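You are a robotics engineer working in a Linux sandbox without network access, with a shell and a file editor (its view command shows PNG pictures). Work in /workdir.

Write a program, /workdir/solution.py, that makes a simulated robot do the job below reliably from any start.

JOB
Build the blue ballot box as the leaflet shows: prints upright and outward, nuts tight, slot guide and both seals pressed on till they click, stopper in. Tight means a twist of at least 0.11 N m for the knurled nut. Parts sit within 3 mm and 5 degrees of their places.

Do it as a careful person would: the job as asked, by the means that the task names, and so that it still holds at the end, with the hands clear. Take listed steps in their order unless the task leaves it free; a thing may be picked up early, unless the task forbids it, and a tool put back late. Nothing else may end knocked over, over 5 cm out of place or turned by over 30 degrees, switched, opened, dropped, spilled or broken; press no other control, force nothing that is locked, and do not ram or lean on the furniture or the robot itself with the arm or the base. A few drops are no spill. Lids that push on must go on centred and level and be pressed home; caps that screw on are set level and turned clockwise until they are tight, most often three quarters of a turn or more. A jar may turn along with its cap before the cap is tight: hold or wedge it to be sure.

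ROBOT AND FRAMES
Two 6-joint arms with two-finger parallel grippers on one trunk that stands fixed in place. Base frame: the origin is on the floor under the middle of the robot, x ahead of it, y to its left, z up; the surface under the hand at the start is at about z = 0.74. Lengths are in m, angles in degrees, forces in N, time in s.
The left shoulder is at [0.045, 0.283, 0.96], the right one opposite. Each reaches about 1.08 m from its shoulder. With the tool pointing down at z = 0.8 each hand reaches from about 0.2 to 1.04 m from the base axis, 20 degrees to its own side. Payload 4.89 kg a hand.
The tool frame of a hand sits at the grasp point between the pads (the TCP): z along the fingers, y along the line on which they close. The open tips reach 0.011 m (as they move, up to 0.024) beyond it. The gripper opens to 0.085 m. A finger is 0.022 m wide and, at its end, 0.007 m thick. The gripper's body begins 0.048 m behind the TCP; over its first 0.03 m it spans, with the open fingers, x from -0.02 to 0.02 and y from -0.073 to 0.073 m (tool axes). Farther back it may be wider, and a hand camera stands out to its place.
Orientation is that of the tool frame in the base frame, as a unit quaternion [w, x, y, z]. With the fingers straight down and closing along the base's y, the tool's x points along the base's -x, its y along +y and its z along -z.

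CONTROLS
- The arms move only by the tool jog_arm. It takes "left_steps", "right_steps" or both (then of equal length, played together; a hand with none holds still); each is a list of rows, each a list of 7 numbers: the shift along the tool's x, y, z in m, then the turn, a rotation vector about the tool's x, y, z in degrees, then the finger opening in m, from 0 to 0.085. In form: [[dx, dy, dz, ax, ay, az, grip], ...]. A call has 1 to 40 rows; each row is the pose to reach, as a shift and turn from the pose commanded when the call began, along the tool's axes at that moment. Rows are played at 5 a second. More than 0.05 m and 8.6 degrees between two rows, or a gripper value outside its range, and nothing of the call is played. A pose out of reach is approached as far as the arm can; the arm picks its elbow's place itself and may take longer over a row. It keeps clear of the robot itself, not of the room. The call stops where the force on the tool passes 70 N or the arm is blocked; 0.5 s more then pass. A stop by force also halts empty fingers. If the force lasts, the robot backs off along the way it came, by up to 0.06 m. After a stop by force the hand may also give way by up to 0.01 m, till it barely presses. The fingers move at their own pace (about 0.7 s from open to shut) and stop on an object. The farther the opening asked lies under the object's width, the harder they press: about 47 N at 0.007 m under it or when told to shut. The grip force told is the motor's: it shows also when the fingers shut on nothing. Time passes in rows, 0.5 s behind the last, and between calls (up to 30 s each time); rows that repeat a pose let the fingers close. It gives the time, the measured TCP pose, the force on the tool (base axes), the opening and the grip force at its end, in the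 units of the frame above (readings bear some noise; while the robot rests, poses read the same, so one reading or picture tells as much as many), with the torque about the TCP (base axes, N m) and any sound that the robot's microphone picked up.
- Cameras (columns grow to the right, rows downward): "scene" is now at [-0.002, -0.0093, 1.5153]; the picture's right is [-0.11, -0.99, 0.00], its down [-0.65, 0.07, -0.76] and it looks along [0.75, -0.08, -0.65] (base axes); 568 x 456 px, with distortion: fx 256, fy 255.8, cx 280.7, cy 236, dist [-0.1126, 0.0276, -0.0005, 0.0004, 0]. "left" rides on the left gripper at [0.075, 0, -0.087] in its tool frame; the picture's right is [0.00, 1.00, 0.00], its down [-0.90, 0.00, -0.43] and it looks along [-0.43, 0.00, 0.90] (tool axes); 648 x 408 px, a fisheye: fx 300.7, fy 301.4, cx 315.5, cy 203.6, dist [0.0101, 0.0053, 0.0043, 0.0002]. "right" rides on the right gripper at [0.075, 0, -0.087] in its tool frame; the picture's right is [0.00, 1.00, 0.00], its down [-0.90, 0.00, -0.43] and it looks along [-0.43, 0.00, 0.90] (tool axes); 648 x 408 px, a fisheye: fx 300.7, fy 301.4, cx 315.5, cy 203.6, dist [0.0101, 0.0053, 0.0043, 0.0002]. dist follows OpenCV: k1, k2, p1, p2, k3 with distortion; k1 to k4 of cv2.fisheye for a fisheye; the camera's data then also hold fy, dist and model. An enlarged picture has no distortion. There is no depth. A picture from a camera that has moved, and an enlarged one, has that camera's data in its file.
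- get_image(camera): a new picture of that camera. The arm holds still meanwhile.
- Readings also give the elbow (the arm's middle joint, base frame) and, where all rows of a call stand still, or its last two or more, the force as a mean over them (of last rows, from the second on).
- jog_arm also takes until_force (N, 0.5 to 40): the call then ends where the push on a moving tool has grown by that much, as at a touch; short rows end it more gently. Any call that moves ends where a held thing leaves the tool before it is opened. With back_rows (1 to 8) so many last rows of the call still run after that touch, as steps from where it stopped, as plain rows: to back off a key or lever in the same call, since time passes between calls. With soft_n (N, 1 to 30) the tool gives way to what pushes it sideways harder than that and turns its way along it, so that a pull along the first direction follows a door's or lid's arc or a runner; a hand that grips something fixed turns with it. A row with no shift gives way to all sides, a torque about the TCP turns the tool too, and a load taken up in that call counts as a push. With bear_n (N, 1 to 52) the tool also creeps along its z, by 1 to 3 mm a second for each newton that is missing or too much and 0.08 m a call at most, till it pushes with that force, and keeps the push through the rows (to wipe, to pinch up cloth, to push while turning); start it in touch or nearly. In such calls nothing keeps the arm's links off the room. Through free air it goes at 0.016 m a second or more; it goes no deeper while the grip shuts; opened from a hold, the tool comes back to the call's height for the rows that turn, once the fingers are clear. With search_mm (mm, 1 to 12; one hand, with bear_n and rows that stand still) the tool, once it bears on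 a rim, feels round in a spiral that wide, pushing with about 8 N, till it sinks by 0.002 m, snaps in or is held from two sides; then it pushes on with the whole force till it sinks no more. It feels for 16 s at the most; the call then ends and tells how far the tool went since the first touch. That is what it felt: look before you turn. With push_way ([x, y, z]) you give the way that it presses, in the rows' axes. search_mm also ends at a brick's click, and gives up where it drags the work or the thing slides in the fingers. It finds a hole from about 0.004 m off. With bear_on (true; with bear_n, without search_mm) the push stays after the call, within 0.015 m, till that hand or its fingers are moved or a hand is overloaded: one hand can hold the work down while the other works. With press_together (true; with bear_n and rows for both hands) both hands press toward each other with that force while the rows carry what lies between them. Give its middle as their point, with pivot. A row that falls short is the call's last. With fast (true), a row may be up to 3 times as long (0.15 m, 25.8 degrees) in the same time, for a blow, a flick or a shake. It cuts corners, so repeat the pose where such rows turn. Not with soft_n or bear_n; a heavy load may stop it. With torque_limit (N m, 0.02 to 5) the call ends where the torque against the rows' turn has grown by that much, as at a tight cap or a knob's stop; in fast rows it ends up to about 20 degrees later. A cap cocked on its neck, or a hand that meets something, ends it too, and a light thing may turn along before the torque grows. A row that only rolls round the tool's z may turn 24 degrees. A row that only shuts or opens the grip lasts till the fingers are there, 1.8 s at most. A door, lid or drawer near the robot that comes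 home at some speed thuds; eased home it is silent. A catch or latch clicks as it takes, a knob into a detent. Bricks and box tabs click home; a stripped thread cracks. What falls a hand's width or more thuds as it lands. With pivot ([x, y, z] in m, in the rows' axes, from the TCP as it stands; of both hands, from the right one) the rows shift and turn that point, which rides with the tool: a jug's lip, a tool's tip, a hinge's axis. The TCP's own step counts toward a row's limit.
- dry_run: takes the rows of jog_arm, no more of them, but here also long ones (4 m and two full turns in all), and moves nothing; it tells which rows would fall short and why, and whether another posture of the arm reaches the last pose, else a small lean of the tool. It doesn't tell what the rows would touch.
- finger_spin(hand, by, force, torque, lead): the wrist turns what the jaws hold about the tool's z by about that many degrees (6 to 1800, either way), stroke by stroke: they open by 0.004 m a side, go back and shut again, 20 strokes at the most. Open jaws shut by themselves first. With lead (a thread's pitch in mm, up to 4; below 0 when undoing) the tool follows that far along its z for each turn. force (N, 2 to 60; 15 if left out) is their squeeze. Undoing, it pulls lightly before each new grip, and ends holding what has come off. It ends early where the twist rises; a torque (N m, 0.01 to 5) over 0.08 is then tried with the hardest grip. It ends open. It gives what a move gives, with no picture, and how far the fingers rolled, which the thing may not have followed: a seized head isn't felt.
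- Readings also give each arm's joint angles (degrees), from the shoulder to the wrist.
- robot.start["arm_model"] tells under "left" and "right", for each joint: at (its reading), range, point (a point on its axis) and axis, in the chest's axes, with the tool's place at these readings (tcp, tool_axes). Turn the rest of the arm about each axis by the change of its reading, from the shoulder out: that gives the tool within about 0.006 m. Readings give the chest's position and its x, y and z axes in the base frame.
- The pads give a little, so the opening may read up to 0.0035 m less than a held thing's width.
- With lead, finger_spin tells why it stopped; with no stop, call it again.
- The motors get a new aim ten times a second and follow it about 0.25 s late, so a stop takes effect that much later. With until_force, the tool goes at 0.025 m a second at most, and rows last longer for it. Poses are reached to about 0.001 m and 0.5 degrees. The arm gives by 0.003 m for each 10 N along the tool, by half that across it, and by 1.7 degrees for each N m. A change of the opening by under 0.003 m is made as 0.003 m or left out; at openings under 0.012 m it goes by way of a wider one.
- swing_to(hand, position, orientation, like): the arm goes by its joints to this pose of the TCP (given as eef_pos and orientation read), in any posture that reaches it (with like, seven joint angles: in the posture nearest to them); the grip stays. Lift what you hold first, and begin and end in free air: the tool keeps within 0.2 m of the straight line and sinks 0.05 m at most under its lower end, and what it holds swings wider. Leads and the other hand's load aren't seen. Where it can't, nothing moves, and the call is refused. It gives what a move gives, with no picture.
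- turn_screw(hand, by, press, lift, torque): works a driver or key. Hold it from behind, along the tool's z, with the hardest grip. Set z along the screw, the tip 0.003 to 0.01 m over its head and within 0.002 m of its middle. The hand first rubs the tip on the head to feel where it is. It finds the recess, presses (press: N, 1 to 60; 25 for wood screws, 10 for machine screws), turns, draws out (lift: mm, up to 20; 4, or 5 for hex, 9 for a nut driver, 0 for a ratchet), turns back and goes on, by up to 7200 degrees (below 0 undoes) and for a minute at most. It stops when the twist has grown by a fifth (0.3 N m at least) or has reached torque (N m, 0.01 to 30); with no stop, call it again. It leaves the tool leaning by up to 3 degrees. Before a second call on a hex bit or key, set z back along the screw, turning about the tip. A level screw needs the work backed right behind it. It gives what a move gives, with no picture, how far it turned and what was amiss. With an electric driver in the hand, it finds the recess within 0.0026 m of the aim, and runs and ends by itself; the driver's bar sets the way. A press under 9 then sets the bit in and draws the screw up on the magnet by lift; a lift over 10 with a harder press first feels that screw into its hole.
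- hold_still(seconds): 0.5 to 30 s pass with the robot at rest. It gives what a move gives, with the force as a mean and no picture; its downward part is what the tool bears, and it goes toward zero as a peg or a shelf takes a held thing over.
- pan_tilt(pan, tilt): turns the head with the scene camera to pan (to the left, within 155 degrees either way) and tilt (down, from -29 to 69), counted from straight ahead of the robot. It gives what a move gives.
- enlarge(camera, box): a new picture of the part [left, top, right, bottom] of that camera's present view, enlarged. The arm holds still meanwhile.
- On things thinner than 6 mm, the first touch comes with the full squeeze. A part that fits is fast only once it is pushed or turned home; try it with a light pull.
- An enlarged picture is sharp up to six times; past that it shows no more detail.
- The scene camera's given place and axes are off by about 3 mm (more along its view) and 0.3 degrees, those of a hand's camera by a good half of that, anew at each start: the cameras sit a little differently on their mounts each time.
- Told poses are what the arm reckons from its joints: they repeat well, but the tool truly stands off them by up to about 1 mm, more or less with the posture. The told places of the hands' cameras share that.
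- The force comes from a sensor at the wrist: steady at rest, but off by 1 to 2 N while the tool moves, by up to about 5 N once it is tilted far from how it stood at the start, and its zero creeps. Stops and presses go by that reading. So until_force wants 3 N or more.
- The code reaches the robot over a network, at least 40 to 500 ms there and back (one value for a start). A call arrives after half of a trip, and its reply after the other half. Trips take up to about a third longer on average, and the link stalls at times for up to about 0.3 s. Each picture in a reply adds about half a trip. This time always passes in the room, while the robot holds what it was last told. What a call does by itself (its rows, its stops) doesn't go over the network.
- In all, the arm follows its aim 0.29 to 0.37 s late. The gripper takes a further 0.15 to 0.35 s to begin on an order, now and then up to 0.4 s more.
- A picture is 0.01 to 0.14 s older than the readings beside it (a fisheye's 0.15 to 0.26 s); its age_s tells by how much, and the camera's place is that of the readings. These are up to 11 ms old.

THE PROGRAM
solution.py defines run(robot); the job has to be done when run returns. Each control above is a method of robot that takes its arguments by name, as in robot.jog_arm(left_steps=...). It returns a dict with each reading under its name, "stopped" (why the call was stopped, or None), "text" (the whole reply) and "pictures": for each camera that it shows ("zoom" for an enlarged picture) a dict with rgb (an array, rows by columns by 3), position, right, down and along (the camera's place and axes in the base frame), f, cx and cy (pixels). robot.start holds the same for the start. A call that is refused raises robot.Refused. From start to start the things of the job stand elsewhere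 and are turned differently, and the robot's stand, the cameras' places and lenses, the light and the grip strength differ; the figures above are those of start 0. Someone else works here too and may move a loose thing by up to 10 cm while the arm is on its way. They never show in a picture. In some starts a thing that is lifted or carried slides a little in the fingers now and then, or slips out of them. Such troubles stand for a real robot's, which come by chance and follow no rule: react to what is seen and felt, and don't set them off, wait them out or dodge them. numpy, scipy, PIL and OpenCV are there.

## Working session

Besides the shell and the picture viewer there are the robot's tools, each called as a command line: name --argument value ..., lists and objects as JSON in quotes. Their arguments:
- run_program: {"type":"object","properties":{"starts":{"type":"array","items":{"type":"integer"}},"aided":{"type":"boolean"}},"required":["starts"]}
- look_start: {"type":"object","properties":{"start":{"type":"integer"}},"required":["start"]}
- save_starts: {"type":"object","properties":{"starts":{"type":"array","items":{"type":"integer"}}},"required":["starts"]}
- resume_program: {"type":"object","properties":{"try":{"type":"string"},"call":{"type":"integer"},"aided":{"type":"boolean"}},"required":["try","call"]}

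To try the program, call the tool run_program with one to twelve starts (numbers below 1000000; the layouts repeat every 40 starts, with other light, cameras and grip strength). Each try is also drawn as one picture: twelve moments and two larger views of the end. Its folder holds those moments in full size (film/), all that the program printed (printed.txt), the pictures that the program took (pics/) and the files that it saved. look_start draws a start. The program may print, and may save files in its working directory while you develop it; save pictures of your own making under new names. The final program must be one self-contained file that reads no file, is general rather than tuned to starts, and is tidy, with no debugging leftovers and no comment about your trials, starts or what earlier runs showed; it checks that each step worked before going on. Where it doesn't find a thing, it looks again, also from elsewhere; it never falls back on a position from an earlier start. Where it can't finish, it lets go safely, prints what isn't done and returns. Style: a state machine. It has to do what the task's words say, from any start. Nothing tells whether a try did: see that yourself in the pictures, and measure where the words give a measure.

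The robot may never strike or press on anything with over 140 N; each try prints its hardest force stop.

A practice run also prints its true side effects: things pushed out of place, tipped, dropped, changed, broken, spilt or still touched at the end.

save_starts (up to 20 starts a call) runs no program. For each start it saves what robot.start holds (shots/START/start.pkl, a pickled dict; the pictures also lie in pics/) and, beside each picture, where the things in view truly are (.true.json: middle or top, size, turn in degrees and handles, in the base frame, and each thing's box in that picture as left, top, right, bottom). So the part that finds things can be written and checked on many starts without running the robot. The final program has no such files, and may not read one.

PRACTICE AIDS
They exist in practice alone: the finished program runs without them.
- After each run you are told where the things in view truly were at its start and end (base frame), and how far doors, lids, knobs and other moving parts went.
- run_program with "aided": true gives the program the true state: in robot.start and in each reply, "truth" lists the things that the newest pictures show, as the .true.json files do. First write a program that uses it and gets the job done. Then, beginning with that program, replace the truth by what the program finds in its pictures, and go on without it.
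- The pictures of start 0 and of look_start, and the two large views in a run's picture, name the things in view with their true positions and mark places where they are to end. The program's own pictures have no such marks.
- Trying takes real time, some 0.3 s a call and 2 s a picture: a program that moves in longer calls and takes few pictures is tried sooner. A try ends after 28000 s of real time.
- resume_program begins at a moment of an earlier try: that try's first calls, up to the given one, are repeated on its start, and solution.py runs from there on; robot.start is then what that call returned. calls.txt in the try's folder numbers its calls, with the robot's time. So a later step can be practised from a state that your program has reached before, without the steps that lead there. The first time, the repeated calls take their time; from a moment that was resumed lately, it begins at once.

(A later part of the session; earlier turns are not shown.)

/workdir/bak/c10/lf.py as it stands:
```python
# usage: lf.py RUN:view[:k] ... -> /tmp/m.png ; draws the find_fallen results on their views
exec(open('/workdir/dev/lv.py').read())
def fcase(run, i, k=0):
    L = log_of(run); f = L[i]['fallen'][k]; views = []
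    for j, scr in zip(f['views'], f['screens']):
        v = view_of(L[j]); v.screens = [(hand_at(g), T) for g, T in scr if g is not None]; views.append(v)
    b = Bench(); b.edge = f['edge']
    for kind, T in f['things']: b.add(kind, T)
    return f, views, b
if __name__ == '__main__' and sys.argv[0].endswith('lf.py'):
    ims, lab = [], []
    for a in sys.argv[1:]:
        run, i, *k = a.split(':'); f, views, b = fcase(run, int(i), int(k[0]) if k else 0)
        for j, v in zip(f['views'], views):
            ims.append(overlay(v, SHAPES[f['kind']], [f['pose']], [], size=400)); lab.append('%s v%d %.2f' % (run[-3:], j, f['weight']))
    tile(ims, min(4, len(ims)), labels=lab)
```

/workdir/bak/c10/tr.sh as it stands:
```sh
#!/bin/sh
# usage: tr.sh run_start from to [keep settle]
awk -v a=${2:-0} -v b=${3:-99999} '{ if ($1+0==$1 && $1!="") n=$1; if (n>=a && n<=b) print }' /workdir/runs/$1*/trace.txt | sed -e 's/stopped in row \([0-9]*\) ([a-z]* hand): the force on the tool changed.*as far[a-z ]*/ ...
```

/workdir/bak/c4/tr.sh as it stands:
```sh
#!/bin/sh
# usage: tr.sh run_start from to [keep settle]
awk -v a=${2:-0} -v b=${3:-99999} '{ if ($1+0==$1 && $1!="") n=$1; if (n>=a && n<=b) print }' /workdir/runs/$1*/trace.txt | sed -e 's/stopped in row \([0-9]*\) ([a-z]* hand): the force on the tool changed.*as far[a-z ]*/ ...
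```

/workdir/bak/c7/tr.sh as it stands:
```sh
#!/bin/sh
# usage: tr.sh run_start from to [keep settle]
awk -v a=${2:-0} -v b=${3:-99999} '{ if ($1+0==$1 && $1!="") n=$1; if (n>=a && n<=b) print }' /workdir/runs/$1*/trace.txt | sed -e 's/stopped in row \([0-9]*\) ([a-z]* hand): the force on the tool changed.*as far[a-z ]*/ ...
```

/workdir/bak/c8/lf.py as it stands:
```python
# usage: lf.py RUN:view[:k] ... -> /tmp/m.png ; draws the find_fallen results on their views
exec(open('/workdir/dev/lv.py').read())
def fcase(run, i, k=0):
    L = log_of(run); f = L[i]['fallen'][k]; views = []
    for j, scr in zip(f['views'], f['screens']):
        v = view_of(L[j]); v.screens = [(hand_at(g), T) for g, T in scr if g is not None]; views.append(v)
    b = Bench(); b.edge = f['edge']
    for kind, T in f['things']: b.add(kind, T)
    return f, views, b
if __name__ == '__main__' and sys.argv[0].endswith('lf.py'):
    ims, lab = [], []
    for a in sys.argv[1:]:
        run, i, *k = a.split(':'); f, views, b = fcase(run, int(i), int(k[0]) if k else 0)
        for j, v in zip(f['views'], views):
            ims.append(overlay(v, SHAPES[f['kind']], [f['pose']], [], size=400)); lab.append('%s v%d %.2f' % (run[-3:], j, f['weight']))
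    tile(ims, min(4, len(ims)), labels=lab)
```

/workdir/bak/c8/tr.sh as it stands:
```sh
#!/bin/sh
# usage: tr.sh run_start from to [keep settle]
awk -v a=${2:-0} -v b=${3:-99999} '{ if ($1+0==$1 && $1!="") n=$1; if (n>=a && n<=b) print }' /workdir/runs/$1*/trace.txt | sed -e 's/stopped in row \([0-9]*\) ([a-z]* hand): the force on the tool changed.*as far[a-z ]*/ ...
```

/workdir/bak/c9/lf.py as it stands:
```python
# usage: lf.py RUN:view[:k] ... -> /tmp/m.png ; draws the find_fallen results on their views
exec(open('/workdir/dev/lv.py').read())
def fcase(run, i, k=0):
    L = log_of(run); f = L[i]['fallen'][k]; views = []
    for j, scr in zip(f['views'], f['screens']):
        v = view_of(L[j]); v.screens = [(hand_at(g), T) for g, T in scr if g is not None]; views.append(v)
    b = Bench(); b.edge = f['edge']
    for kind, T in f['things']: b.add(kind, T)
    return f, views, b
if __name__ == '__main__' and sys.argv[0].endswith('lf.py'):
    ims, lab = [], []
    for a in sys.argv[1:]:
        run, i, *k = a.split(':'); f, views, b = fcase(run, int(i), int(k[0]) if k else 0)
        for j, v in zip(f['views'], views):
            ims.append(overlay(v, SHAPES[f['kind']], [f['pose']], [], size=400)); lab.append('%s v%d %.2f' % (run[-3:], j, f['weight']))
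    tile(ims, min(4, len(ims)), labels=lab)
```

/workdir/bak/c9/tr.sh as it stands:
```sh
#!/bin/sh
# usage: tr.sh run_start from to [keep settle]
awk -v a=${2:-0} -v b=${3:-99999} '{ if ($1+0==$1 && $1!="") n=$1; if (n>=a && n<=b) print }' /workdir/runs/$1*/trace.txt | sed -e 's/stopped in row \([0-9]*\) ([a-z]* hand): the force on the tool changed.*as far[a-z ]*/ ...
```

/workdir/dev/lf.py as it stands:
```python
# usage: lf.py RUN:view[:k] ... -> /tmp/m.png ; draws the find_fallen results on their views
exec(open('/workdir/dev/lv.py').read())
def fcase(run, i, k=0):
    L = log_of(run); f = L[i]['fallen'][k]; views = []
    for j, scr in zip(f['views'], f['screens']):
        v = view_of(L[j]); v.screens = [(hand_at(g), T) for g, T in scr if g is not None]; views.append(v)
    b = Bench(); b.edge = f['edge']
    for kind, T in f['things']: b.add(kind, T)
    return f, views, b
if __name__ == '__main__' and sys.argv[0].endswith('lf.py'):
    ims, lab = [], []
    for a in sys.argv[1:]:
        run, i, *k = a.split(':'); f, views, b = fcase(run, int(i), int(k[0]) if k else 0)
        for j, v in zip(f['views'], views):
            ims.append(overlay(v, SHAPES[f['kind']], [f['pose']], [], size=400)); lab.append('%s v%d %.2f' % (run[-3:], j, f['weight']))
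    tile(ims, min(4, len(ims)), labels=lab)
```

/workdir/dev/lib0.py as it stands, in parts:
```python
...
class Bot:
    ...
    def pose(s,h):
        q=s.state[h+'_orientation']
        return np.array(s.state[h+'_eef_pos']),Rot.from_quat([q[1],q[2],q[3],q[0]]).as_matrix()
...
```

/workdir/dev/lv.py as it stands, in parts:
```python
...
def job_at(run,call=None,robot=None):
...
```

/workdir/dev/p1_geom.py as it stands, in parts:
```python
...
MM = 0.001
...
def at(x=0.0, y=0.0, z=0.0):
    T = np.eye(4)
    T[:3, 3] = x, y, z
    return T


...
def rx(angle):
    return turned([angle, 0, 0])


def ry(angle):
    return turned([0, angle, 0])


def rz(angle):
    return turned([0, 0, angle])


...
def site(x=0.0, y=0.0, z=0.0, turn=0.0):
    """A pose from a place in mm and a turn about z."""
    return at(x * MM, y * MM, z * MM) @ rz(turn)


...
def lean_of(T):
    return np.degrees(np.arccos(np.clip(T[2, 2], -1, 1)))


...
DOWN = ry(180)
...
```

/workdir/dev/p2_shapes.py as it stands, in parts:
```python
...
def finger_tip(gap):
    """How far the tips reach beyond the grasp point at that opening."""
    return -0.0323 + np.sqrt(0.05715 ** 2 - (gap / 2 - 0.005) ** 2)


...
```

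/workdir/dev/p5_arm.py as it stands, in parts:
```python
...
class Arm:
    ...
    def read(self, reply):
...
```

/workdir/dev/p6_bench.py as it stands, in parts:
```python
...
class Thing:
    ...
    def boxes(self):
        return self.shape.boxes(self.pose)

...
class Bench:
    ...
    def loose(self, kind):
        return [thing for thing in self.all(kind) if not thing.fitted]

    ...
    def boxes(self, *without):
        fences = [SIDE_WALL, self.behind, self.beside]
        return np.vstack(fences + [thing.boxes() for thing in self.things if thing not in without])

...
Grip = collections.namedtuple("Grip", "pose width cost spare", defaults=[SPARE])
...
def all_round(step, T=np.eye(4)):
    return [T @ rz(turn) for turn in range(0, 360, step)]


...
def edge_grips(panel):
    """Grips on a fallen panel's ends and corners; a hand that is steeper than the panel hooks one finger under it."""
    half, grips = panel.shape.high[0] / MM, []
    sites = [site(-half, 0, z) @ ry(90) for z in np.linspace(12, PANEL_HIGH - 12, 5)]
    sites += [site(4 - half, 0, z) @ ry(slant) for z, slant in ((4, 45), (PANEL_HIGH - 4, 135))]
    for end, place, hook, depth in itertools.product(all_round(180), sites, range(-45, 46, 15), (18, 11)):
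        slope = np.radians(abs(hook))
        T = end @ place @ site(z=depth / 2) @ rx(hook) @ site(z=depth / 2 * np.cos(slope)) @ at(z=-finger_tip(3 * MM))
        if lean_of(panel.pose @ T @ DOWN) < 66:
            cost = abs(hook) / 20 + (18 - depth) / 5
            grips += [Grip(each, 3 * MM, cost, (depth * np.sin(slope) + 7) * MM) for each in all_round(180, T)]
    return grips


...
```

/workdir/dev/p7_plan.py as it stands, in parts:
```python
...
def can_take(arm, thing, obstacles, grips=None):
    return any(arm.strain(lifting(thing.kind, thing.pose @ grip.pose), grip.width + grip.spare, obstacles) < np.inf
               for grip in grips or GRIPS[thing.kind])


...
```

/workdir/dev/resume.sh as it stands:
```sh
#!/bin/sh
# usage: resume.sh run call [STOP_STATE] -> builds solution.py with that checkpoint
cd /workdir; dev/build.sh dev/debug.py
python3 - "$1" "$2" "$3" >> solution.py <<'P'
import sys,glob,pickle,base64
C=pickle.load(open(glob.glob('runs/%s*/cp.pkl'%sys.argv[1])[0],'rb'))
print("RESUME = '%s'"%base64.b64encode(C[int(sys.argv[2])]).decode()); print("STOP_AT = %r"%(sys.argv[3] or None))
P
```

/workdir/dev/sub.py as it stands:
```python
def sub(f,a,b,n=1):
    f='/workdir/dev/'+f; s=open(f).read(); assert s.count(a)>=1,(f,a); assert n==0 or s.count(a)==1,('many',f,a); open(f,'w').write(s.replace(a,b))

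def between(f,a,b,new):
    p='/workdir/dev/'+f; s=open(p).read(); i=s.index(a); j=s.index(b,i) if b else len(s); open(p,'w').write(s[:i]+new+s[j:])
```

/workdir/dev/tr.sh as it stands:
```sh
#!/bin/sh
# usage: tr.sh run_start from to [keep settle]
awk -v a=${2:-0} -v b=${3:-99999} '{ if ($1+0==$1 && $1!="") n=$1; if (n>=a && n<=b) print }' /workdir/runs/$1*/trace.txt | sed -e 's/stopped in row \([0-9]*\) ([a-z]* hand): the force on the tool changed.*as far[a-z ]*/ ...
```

```bash
cd /workdir && export OMP_NUM_THREADS=1; cat > /tmp/p2.py <<'E'
import sys; sys.argv=['x']; exec(open('/workdir/dev/lf.py').read())
job=job_at('042_start4027',185); b=job.bench; B=job.builder; left=B.left
panel=next(p for p in b.loose('window') if not p.carrier)
obs=b.boxes(panel); half=58
for e,z,slant,hook,depth in itertools.product((0,180),(4,12,33,54,76,97,105),range(0,181,15),range(-60,61,15),(18,11)):
    if z==4 and slant>90 or z==105 and slant<90 or 4<z<105 and abs(slant-90)>30: continue
    place=site(-half+4*(z in(4,105)),0,z)@ry(slant); slope=np.radians(abs(hook))
    T = rz(e) @ place @ site(z=depth / 2) @ rx(hook) @ site(z=depth / 2 * np.cos(slope)) @ at(z=-finger_tip(3 * MM))
    if lean_of(panel.pose @ T @ DOWN) < 66:
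        for k,each in enumerate(all_round(180,T)):
            g=Grip(each,3*MM,0,(depth*np.sin(slope)+7)*MM)
            for arm in (left,B.right):
                if can_take(arm,panel,obs,[g]): print(arm.name,e,z,slant,hook,depth,k,round(lean_of(panel.pose@T@DOWN)))
E
python3 /tmp/p2.py
```

```text
left 0 33 105 60 11 0 31
left 0 33 105 60 11 1 31
left 0 33 120 60 11 0 26
right 0 33 120 60 11 0 26
left 0 33 120 60 11 1 26
left 0 54 60 60 18 0 44
right 0 54 60 60 18 0 44
left 0 54 60 60 18 1 44
right 0 54 60 60 18 1 44
left 0 54 60 60 11 0 44
right 0 54 60 60 11 0 44
left 0 54 60 60 11 1 44
right 0 54 60 60 11 1 44
left 0 54 75 60 18 0 40
left 0 54 75 60 11 0 40
left 0 54 90 60 18 0 36
left 0 54 90 60 18 1 36
left 0 54 120 60 18 0 26
right 0 54 120 60 18 0 26
left 0 54 120 60 18 1 26
left 0 54 120 60 11 0 26
right 0 54 120 60 11 0 26
left 0 54 120 60 11 1 26
left 0 76 60 60 18 0 44
right 0 76 60 60 18 0 44
left 0 76 60 60 18 1 44
right 0 76 60 60 18 1 44
left 0 76 60 60 11 0 44
right 0 76 60 60 11 0 44
left 0 76 60 60 11 1 44
right 0 76 60 60 11 1 44
left 0 76 75 60 18 0 40
left 0 76 75 60 11 0 40
left 0 76 120 60 18 0 26
right 0 76 120 60 18 0 26
left 0 76 120 60 18 1 26
left 0 76 120 60 11 0 26
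right 0 76 120 60 11 0 26
left 0 76 120 60 11 1 26
left 0 97 60 60 18 0 44
left 0 97 60 60 18 1 44
left 0 97 60 60 11 0 44
left 0 97 60 60 11 1 44
left 0 97 105 60 18 0 31
right 0 97 105 60 18 0 31
left 0 97 105 60 18 1 31
left 0 97 105 60 11 0 31
right 0 97 105 60 11 0 31
left 0 97 105 60 11 1 31
right 0 97 120 45 18 1 38
right 0 97 120 45 11 1 38
left 0 97 120 60 18 0 26
right 0 97 120 60 18 0 26
left 0 97 120 60 18 1 26
left 0 97 120 60 11 0 26
right 0 97 120 60 11 0 26
left 0 97 120 60 11 1 26
left 0 105 105 60 18 0 31
right 0 105 105 60 18 0 31
left 0 105 105 60 18 1 31
left 0 105 105 60 11 0 31
right 0 105 105 60 11 0 31
left 0 105 105 60 11 1 31
right 0 105 120 45 18 1 38
right 0 105 120 45 11 1 38
left 0 105 120 60 18 0 26
right 0 105 120 60 18 0 26
left 0 105 120 60 18 1 26
left 0 105 120 60 11 0 26
right 0 105 120 60 11 0 26
left 0 105 120 60 11 1 26
right 0 105 135 45 18 0 33
right 0 105 135 45 18 1 33
right 0 105 135 45 11 0 33
right 0 105 135 45 11 1 33
left 0 105 135 60 18 0 21
right 0 105 135 60 18 0 21
left 0 105 135 60 18 1 21
right 0 105 135 60 18 1 21
left 0 105 135 60 11 0 21
right 0 105 135 60 11 0 21
left 0 105 135 60 11 1 21
right 0 105 135 60 11 1 21
left 0 105 150 60 18 0 15
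right 0 105 150 60 18 0 15
left 0 105 150 60 18 1 15
right 0 105 150 60 18 1 15
left 0 105 150 60 11 0 15
right 0 105 150 60 11 0 15
left 0 105 150 60 11 1 15
right 0 105 150 60 11 1 15
left 180 33 120 -60 11 0 26
left 180 33 120 -60 11 1 26
left 180 54 60 -60 18 0 44
left 180 54 60 -60 18 1 44
left 180 54 60 -60 11 0 44
left 180 54 60 -60 11 1 44
left 180 54 75 -60 18 0 40
left 180 54 75 -60 11 0 40
left 180 54 90 -60 18 0 36
left 180 54 90 -60 18 1 36
left 180 54 90 -60 11 0 36
left 180 54 90 -60 11 1 36
left 180 54 105 -60 18 0 31
left 180 54 105 -60 18 1 31
left 180 54 105 -60 11 0 31
left 180 54 105 -60 11 1 31
left 180 54 120 -60 18 0 26
left 180 54 120 -60 18 1 26
left 180 54 120 -60 11 0 26
left 180 54 120 -60 11 1 26
left 180 76 60 -60 11 0 44
left 180 76 60 -60 11 1 44
left 180 105 135 -60 11 0 21
left 180 105 135 -60 11 1 21
```

```bash
cd /workdir && python3 - <<'E'
exec(open('/workdir/dev/sub.py').read())
sub('p6_bench.py','range(-45, 46, 15), (18, 11)):','range(-60, 61, 15), (18, 11)):')
sub('p6_bench.py','cost = abs(hook) / 20 + (18 - depth) / 5','cost = (hook / 25) ** 2 + (18 - depth) / 5')
E
dev/resume.sh 042_start4027 185 TOP
```

```text
(no output)
```

resume_program --try "042_start4027" --call 185

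```text
start 4027: the program ran to its end; ended at 711 s after 109 calls; force stops 0; side effects: none; picture: runs/043_start4027/film.png
truly, at the start (base frame, m): ballot box base middle [0.866, -0.131, 0.816], turned -114.0 degrees; corner post middle [0.66, 0.221, 0.805], turned -88.0 degrees; corner post middle [0.663, 0.166, 0.805], turned -88.0 degrees; corner post middle [0.665, 0.11, 0.805], turned -88.0 degrees; corner post middle [0.668, 0.054, 0.805], turned -88.0 degrees; window panel middle [0.834, 0.19, 0.803], turned -108.0 degrees; window panel middle [0.869, 0.179, 0.803], turned -108.0 degrees; printed panel middle [0.903, 0.168, 0.803], turned -108.0 degrees; printed panel middle [0.937, 0.157, 0.803], turned -108.0 degrees; ballot box top plate middle [1.013, -0.48, 0.76], turned 18.0 degrees; slot stopper middle [0.745, -0.331, 0.754], turned -137.0 degrees; slot guide middle [0.642, -0.273, 0.749], turned 87.0 degrees; knurled nut middle [0.772, 0.037, 0.747], turned -162.0 degrees; red seal middle [0.678, -0.588, 0.748], turned 163.0 degrees; knurled nut middle [0.718, -0.122, 0.747], turned -23.0 degrees; red seal middle [0.691, -0.26, 0.748], turned -9.0 degrees
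truly, at the end (base frame, m): ballot box base middle [0.783, -0.141, 0.816], turned -109.0 degrees; corner post middle [0.873, -0.077, 0.805], turned -109.0 degrees; corner post middle [0.692, -0.205, 0.805], turned -109.0 degrees; corner post middle [0.815, -0.247, 0.805], turned -109.0 degrees; corner post middle [0.75, -0.035, 0.805], turned -108.0 degrees; window panel middle [0.812, -0.055, 0.805], turned 161.0 degrees; window panel middle [0.754, -0.227, 0.805], turned -19.0 degrees; printed panel middle [0.844, -0.162, 0.805], turned 71.0 degrees; printed panel middle [0.721, -0.119, 0.805], turned -109.0 degrees; ballot box top plate middle [1.013, -0.48, 0.76], turned 18.0 degrees; slot stopper middle [0.745, -0.331, 0.754], turned -137.0 degrees; slot guide middle [0.642, -0.273, 0.749], turned 87.0 degrees; red seal middle [0.678, -0.588, 0.748], turned 163.0 degrees; knurled nut middle [0.845, -0.32, 0.747], turned -23.0 degrees; red seal middle [0.691, -0.26, 0.748], turned -9.0 degrees; knurled nut middle [0.645, -0.367, 0.747], turned -131.0 degrees
PANELS: the window can't be made out in the fingers
PANELS: the window can't be made out in the fingers
 294  711.2 end wall 756 cpu 29
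```

```bash
cd /workdir && ls && ls dev bak && wc -l dev/p*.py && cat dev/build.sh && ls runs | tail -20
```

```text
bak
dev
pics
runs
shots
solution.py
start0
tmp
bak:
c10
c11
c12
c3
c4
c5
c6
c7
c8
c9
dev_0350
dev_0540

dev:
build.sh
closeset.py
debug.py
debug_old.py
dr.py
drops.py
e1.py
e10.py
e11.py
e12.py
e2.py
e3.py
e4.py
e5.py
e6.py
e7.py
e8.py
e9.py
ef.sh
evalfall.py
exp_drop.py
fake.py
fakeall.sh
fakedrop.py
fd.sh
fs.py
kin.py
layouts.py
lf.py
lib0.py
lv.py
meas.py
mont.py
p1_geom.py
p2_shapes.py
p3_vision.py
p4_find.py
p5_arm.py
p6_bench.py
p7_plan.py
p8_skills.py
p9_job.py
probes.py
ps.py
refit.py
resume.sh
shifts.py
showdrops.py
sub.py
tools.py
tr.sh
tx.py
vv.py
want1.py
want2.py
why.py
   225 dev/p1_geom.py
    81 dev/p2_shapes.py
   242 dev/p3_vision.py
   245 dev/p4_find.py
   264 dev/p5_arm.py
   358 dev/p6_bench.py
   266 dev/p7_plan.py
   612 dev/p8_skills.py
   139 dev/p9_job.py
    10 dev/probes.py
    12 dev/ps.py
  2454 total
#!/bin/sh
# usage: build.sh [extra files]
cd /workdir && cat dev/p[0-9]_*.py "$@" > solution.py && python3 -c "import ast;ast.parse(open('solution.py').read())"
036_start3036
036_start3039
037_start3013
038_start3013
039_start3013
040_start3022
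041_start3022
042_start4018
042_start4023
042_start4024
042_start4025
042_start4026
042_start4027
042_start4028
042_start4029
042_start4030
042_start4031
042_start4032
042_start4033
043_start4027
```

```bash
cd /workdir && dev/tr.sh 043_start4027 185 294 | cut -c1-220 | head -150
```

```text
 185 0.0 == PANELS wall 424 cpu 0
 186 464.5 stand_by left window at 0.7255 0.1697 0.7421 yaw 86.40 lean 69.14 tilt 20 spare 22
 189 470.4 see v0 window [] [-0.2 -0.3 0.2] [-0.1 -0.1 0. ]
 191 476.4 pinch -> gap 0.0100
 198 494.2 see v1 other [0.41, 0.52, 0.53] [0.2 -5.8 -8.9] [-2.3 -0.6 -0.2]
 199 498.0 present -> 0.0010 0.7108 0.0495 0.9206 yaw -90.14 lean 0.23
 201 501.6 see v2 other [0.37, 0.37, 0.37] NONE
 201 501.6 TROUBLE the window can't be made out in the fingers | measure_load < pass_panel < fetch < fit < fit_next < step
 201 501.6 == RECOVER wall 472 cpu 4
 204 508.6 == RACK wall 480 cpu 4
 204 508.6 == PANELS wall 480 cpu 4
 207 513.7 see v3 other [0.56, 0.56, 0.57] [0. -0.2 -0.1] [1.1 -0.6 -0.1]
 207 513.7 present -> 0.0010 0.7120 0.0516 0.9195 yaw -90.26 lean 1.08
 209 519.4 see v4 other [0.39, 0.39, 0.39] NONE
 209 519.4 TROUBLE the window can't be made out in the fingers | measure_load < pass_panel < fetch < fit < fit_next < step
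 209 519.4 == RECOVER wall 498 cpu 7
 212 526.3 == RACK wall 506 cpu 7
 212 526.3 == PANELS wall 506 cpu 7
 215 531.4 see v5 other [0.6, 0.62] [0.3 -0.2 0.5] [0.8 -0. 0.3]
 215 531.4 present -> 0.0010 0.7113 0.0518 0.9196 yaw -89.91 lean 0.88
 217 536.4 see v6 other [0.88] [-0.9 -0. 0. ] [0. -1.2 2.3]
 219 541.5 pinch -> gap 0.0029
 224 552.4 see v7 other [0.9] [0.3 0.1 -0.2] [-0.1 0.2 -0.1]
 225 552.4 see v8 other [0.8, 0.8] [0. 0.1 -0. ] [0.2 -0.1 -0.3]
 227 558.7 see v9 other [0.94] [-0.1 -1.1 -0. ] [-0.1 -0.1 0.1]
 227 558.7 see v9 other [] [-0.8 0.3 0.5] [-0.3 -0.9 0. ]
 233 574.6 ! right row 7 (right hand): touch [-0.4 0.5 1.3] z 0.8634 gap 0.0029
 233 574.6 insert -> [0.3 0.5 1.2] [0.1 0.1 -0.1]
 236 578.2 see v10 window [] [0.9 -0.4 0.2] [-0.1 -0.4 -0.1]
 236 578.2 == RACK wall 589 cpu 14
 236 578.2 == PANELS wall 589 cpu 14
 236 578.2 stand_by left printed at 0.8969 0.1706 0.7480 yaw -93.41 lean 0.00 tilt 40 spare 14
 239 583.1 see v11 printed [0.95] [0.1 0.8 -0.2] [-0. -0.1 -0.1]
 241 589.4 pinch -> gap 0.0029
 245 597.0 see v12 other [] [-0. 0.1 -0.2] [0. -0. -0.1]
 245 597.0 present -> 0.0120 0.7102 0.0501 0.9195 yaw -90.05 lean 0.12
 247 600.9 see v13 other [0.82, 0.82] [0.3 0. 0. ] [0. -0.1 -0.1]
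 249 606.4 pinch -> gap 0.0029
 255 620.1 see v14 other [0.89] [0.1 0.3 0.1] [0. -0.1 0. ]
 256 620.1 see v15 other [] [-0.2 0.1 0. ] [-0. -0.1 0. ]
 258 626.1 see v16 other [0.91] [0.2 -1.3 -0.3] [-0. 0. -0.]
 258 626.1 see v16 other [0.88] [-0.1 -0.2 0.5] [0. -0. -0.]
 262 640.2 ! right row 7 (right hand): touch [-1.2 -0.3 1.8] z 0.8628 gap 0.0029
 262 640.2 insert -> [-0.2 0.1 0.1] [0.1 0.1 0.1]
 265 644.0 see v17 printed [] [-0.4 -0.7 0.2] [-0.2 -0. 0. ]
 265 644.0 == RACK wall 672 cpu 20
 265 644.0 == PANELS wall 672 cpu 20
 265 644.0 stand_by left printed at 0.9328 0.1685 0.7480 yaw -93.41 lean 0.00 tilt 40 spare 14
 268 649.5 see v18 printed [0.75, 0.77] [0.1 -0.4 0.1] [0. -0. -0.1]
 270 656.3 pinch -> gap 0.0029
 274 665.8 see v19 other [] [0.2 1. -0.5] [-0.1 0.3 0.1]
 274 665.8 present -> 0.0122 0.7094 0.0503 0.9193 yaw -89.81 lean 0.31
 276 669.8 see v20 other [0.85] [0.1 0. -0. ] [0. -0.1 0. ]
 278 674.8 pinch -> gap 0.0029
 283 683.7 see v21 other [0.84, 0.84] [-0.7 -0.9 -0.2] [-0.1 0. 0.1]
 284 683.7 see v22 other [0.95] [0.1 -0. -0. ] [0.1 0.2 -0.2]
 286 691.4 see v23 other [0.91] [0.7 -0.4 -0.3] [-0. 0. -0.1]
 286 691.4 see v23 other [0.82, 0.81] [-0.4 -1.1 0.2] [-0.1 0. 0. ]
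 291 707.8 ! right row 7 (right hand): touch [-0.2 0.7 1. ] z 0.8633 gap 0.0029
 291 707.8 insert -> [0.4 0.3 0.1] [0.1 0.3 -0.3]
 294 711.2 see v24 printed [] [0.5 0.9 0.2] [0.7 -0.1 -0.3]
 294 711.2 == RACK wall 756 cpu 29
 294 711.2 == PANELS wall 756 cpu 29
 294 711.2 end wall 756 cpu 29
```

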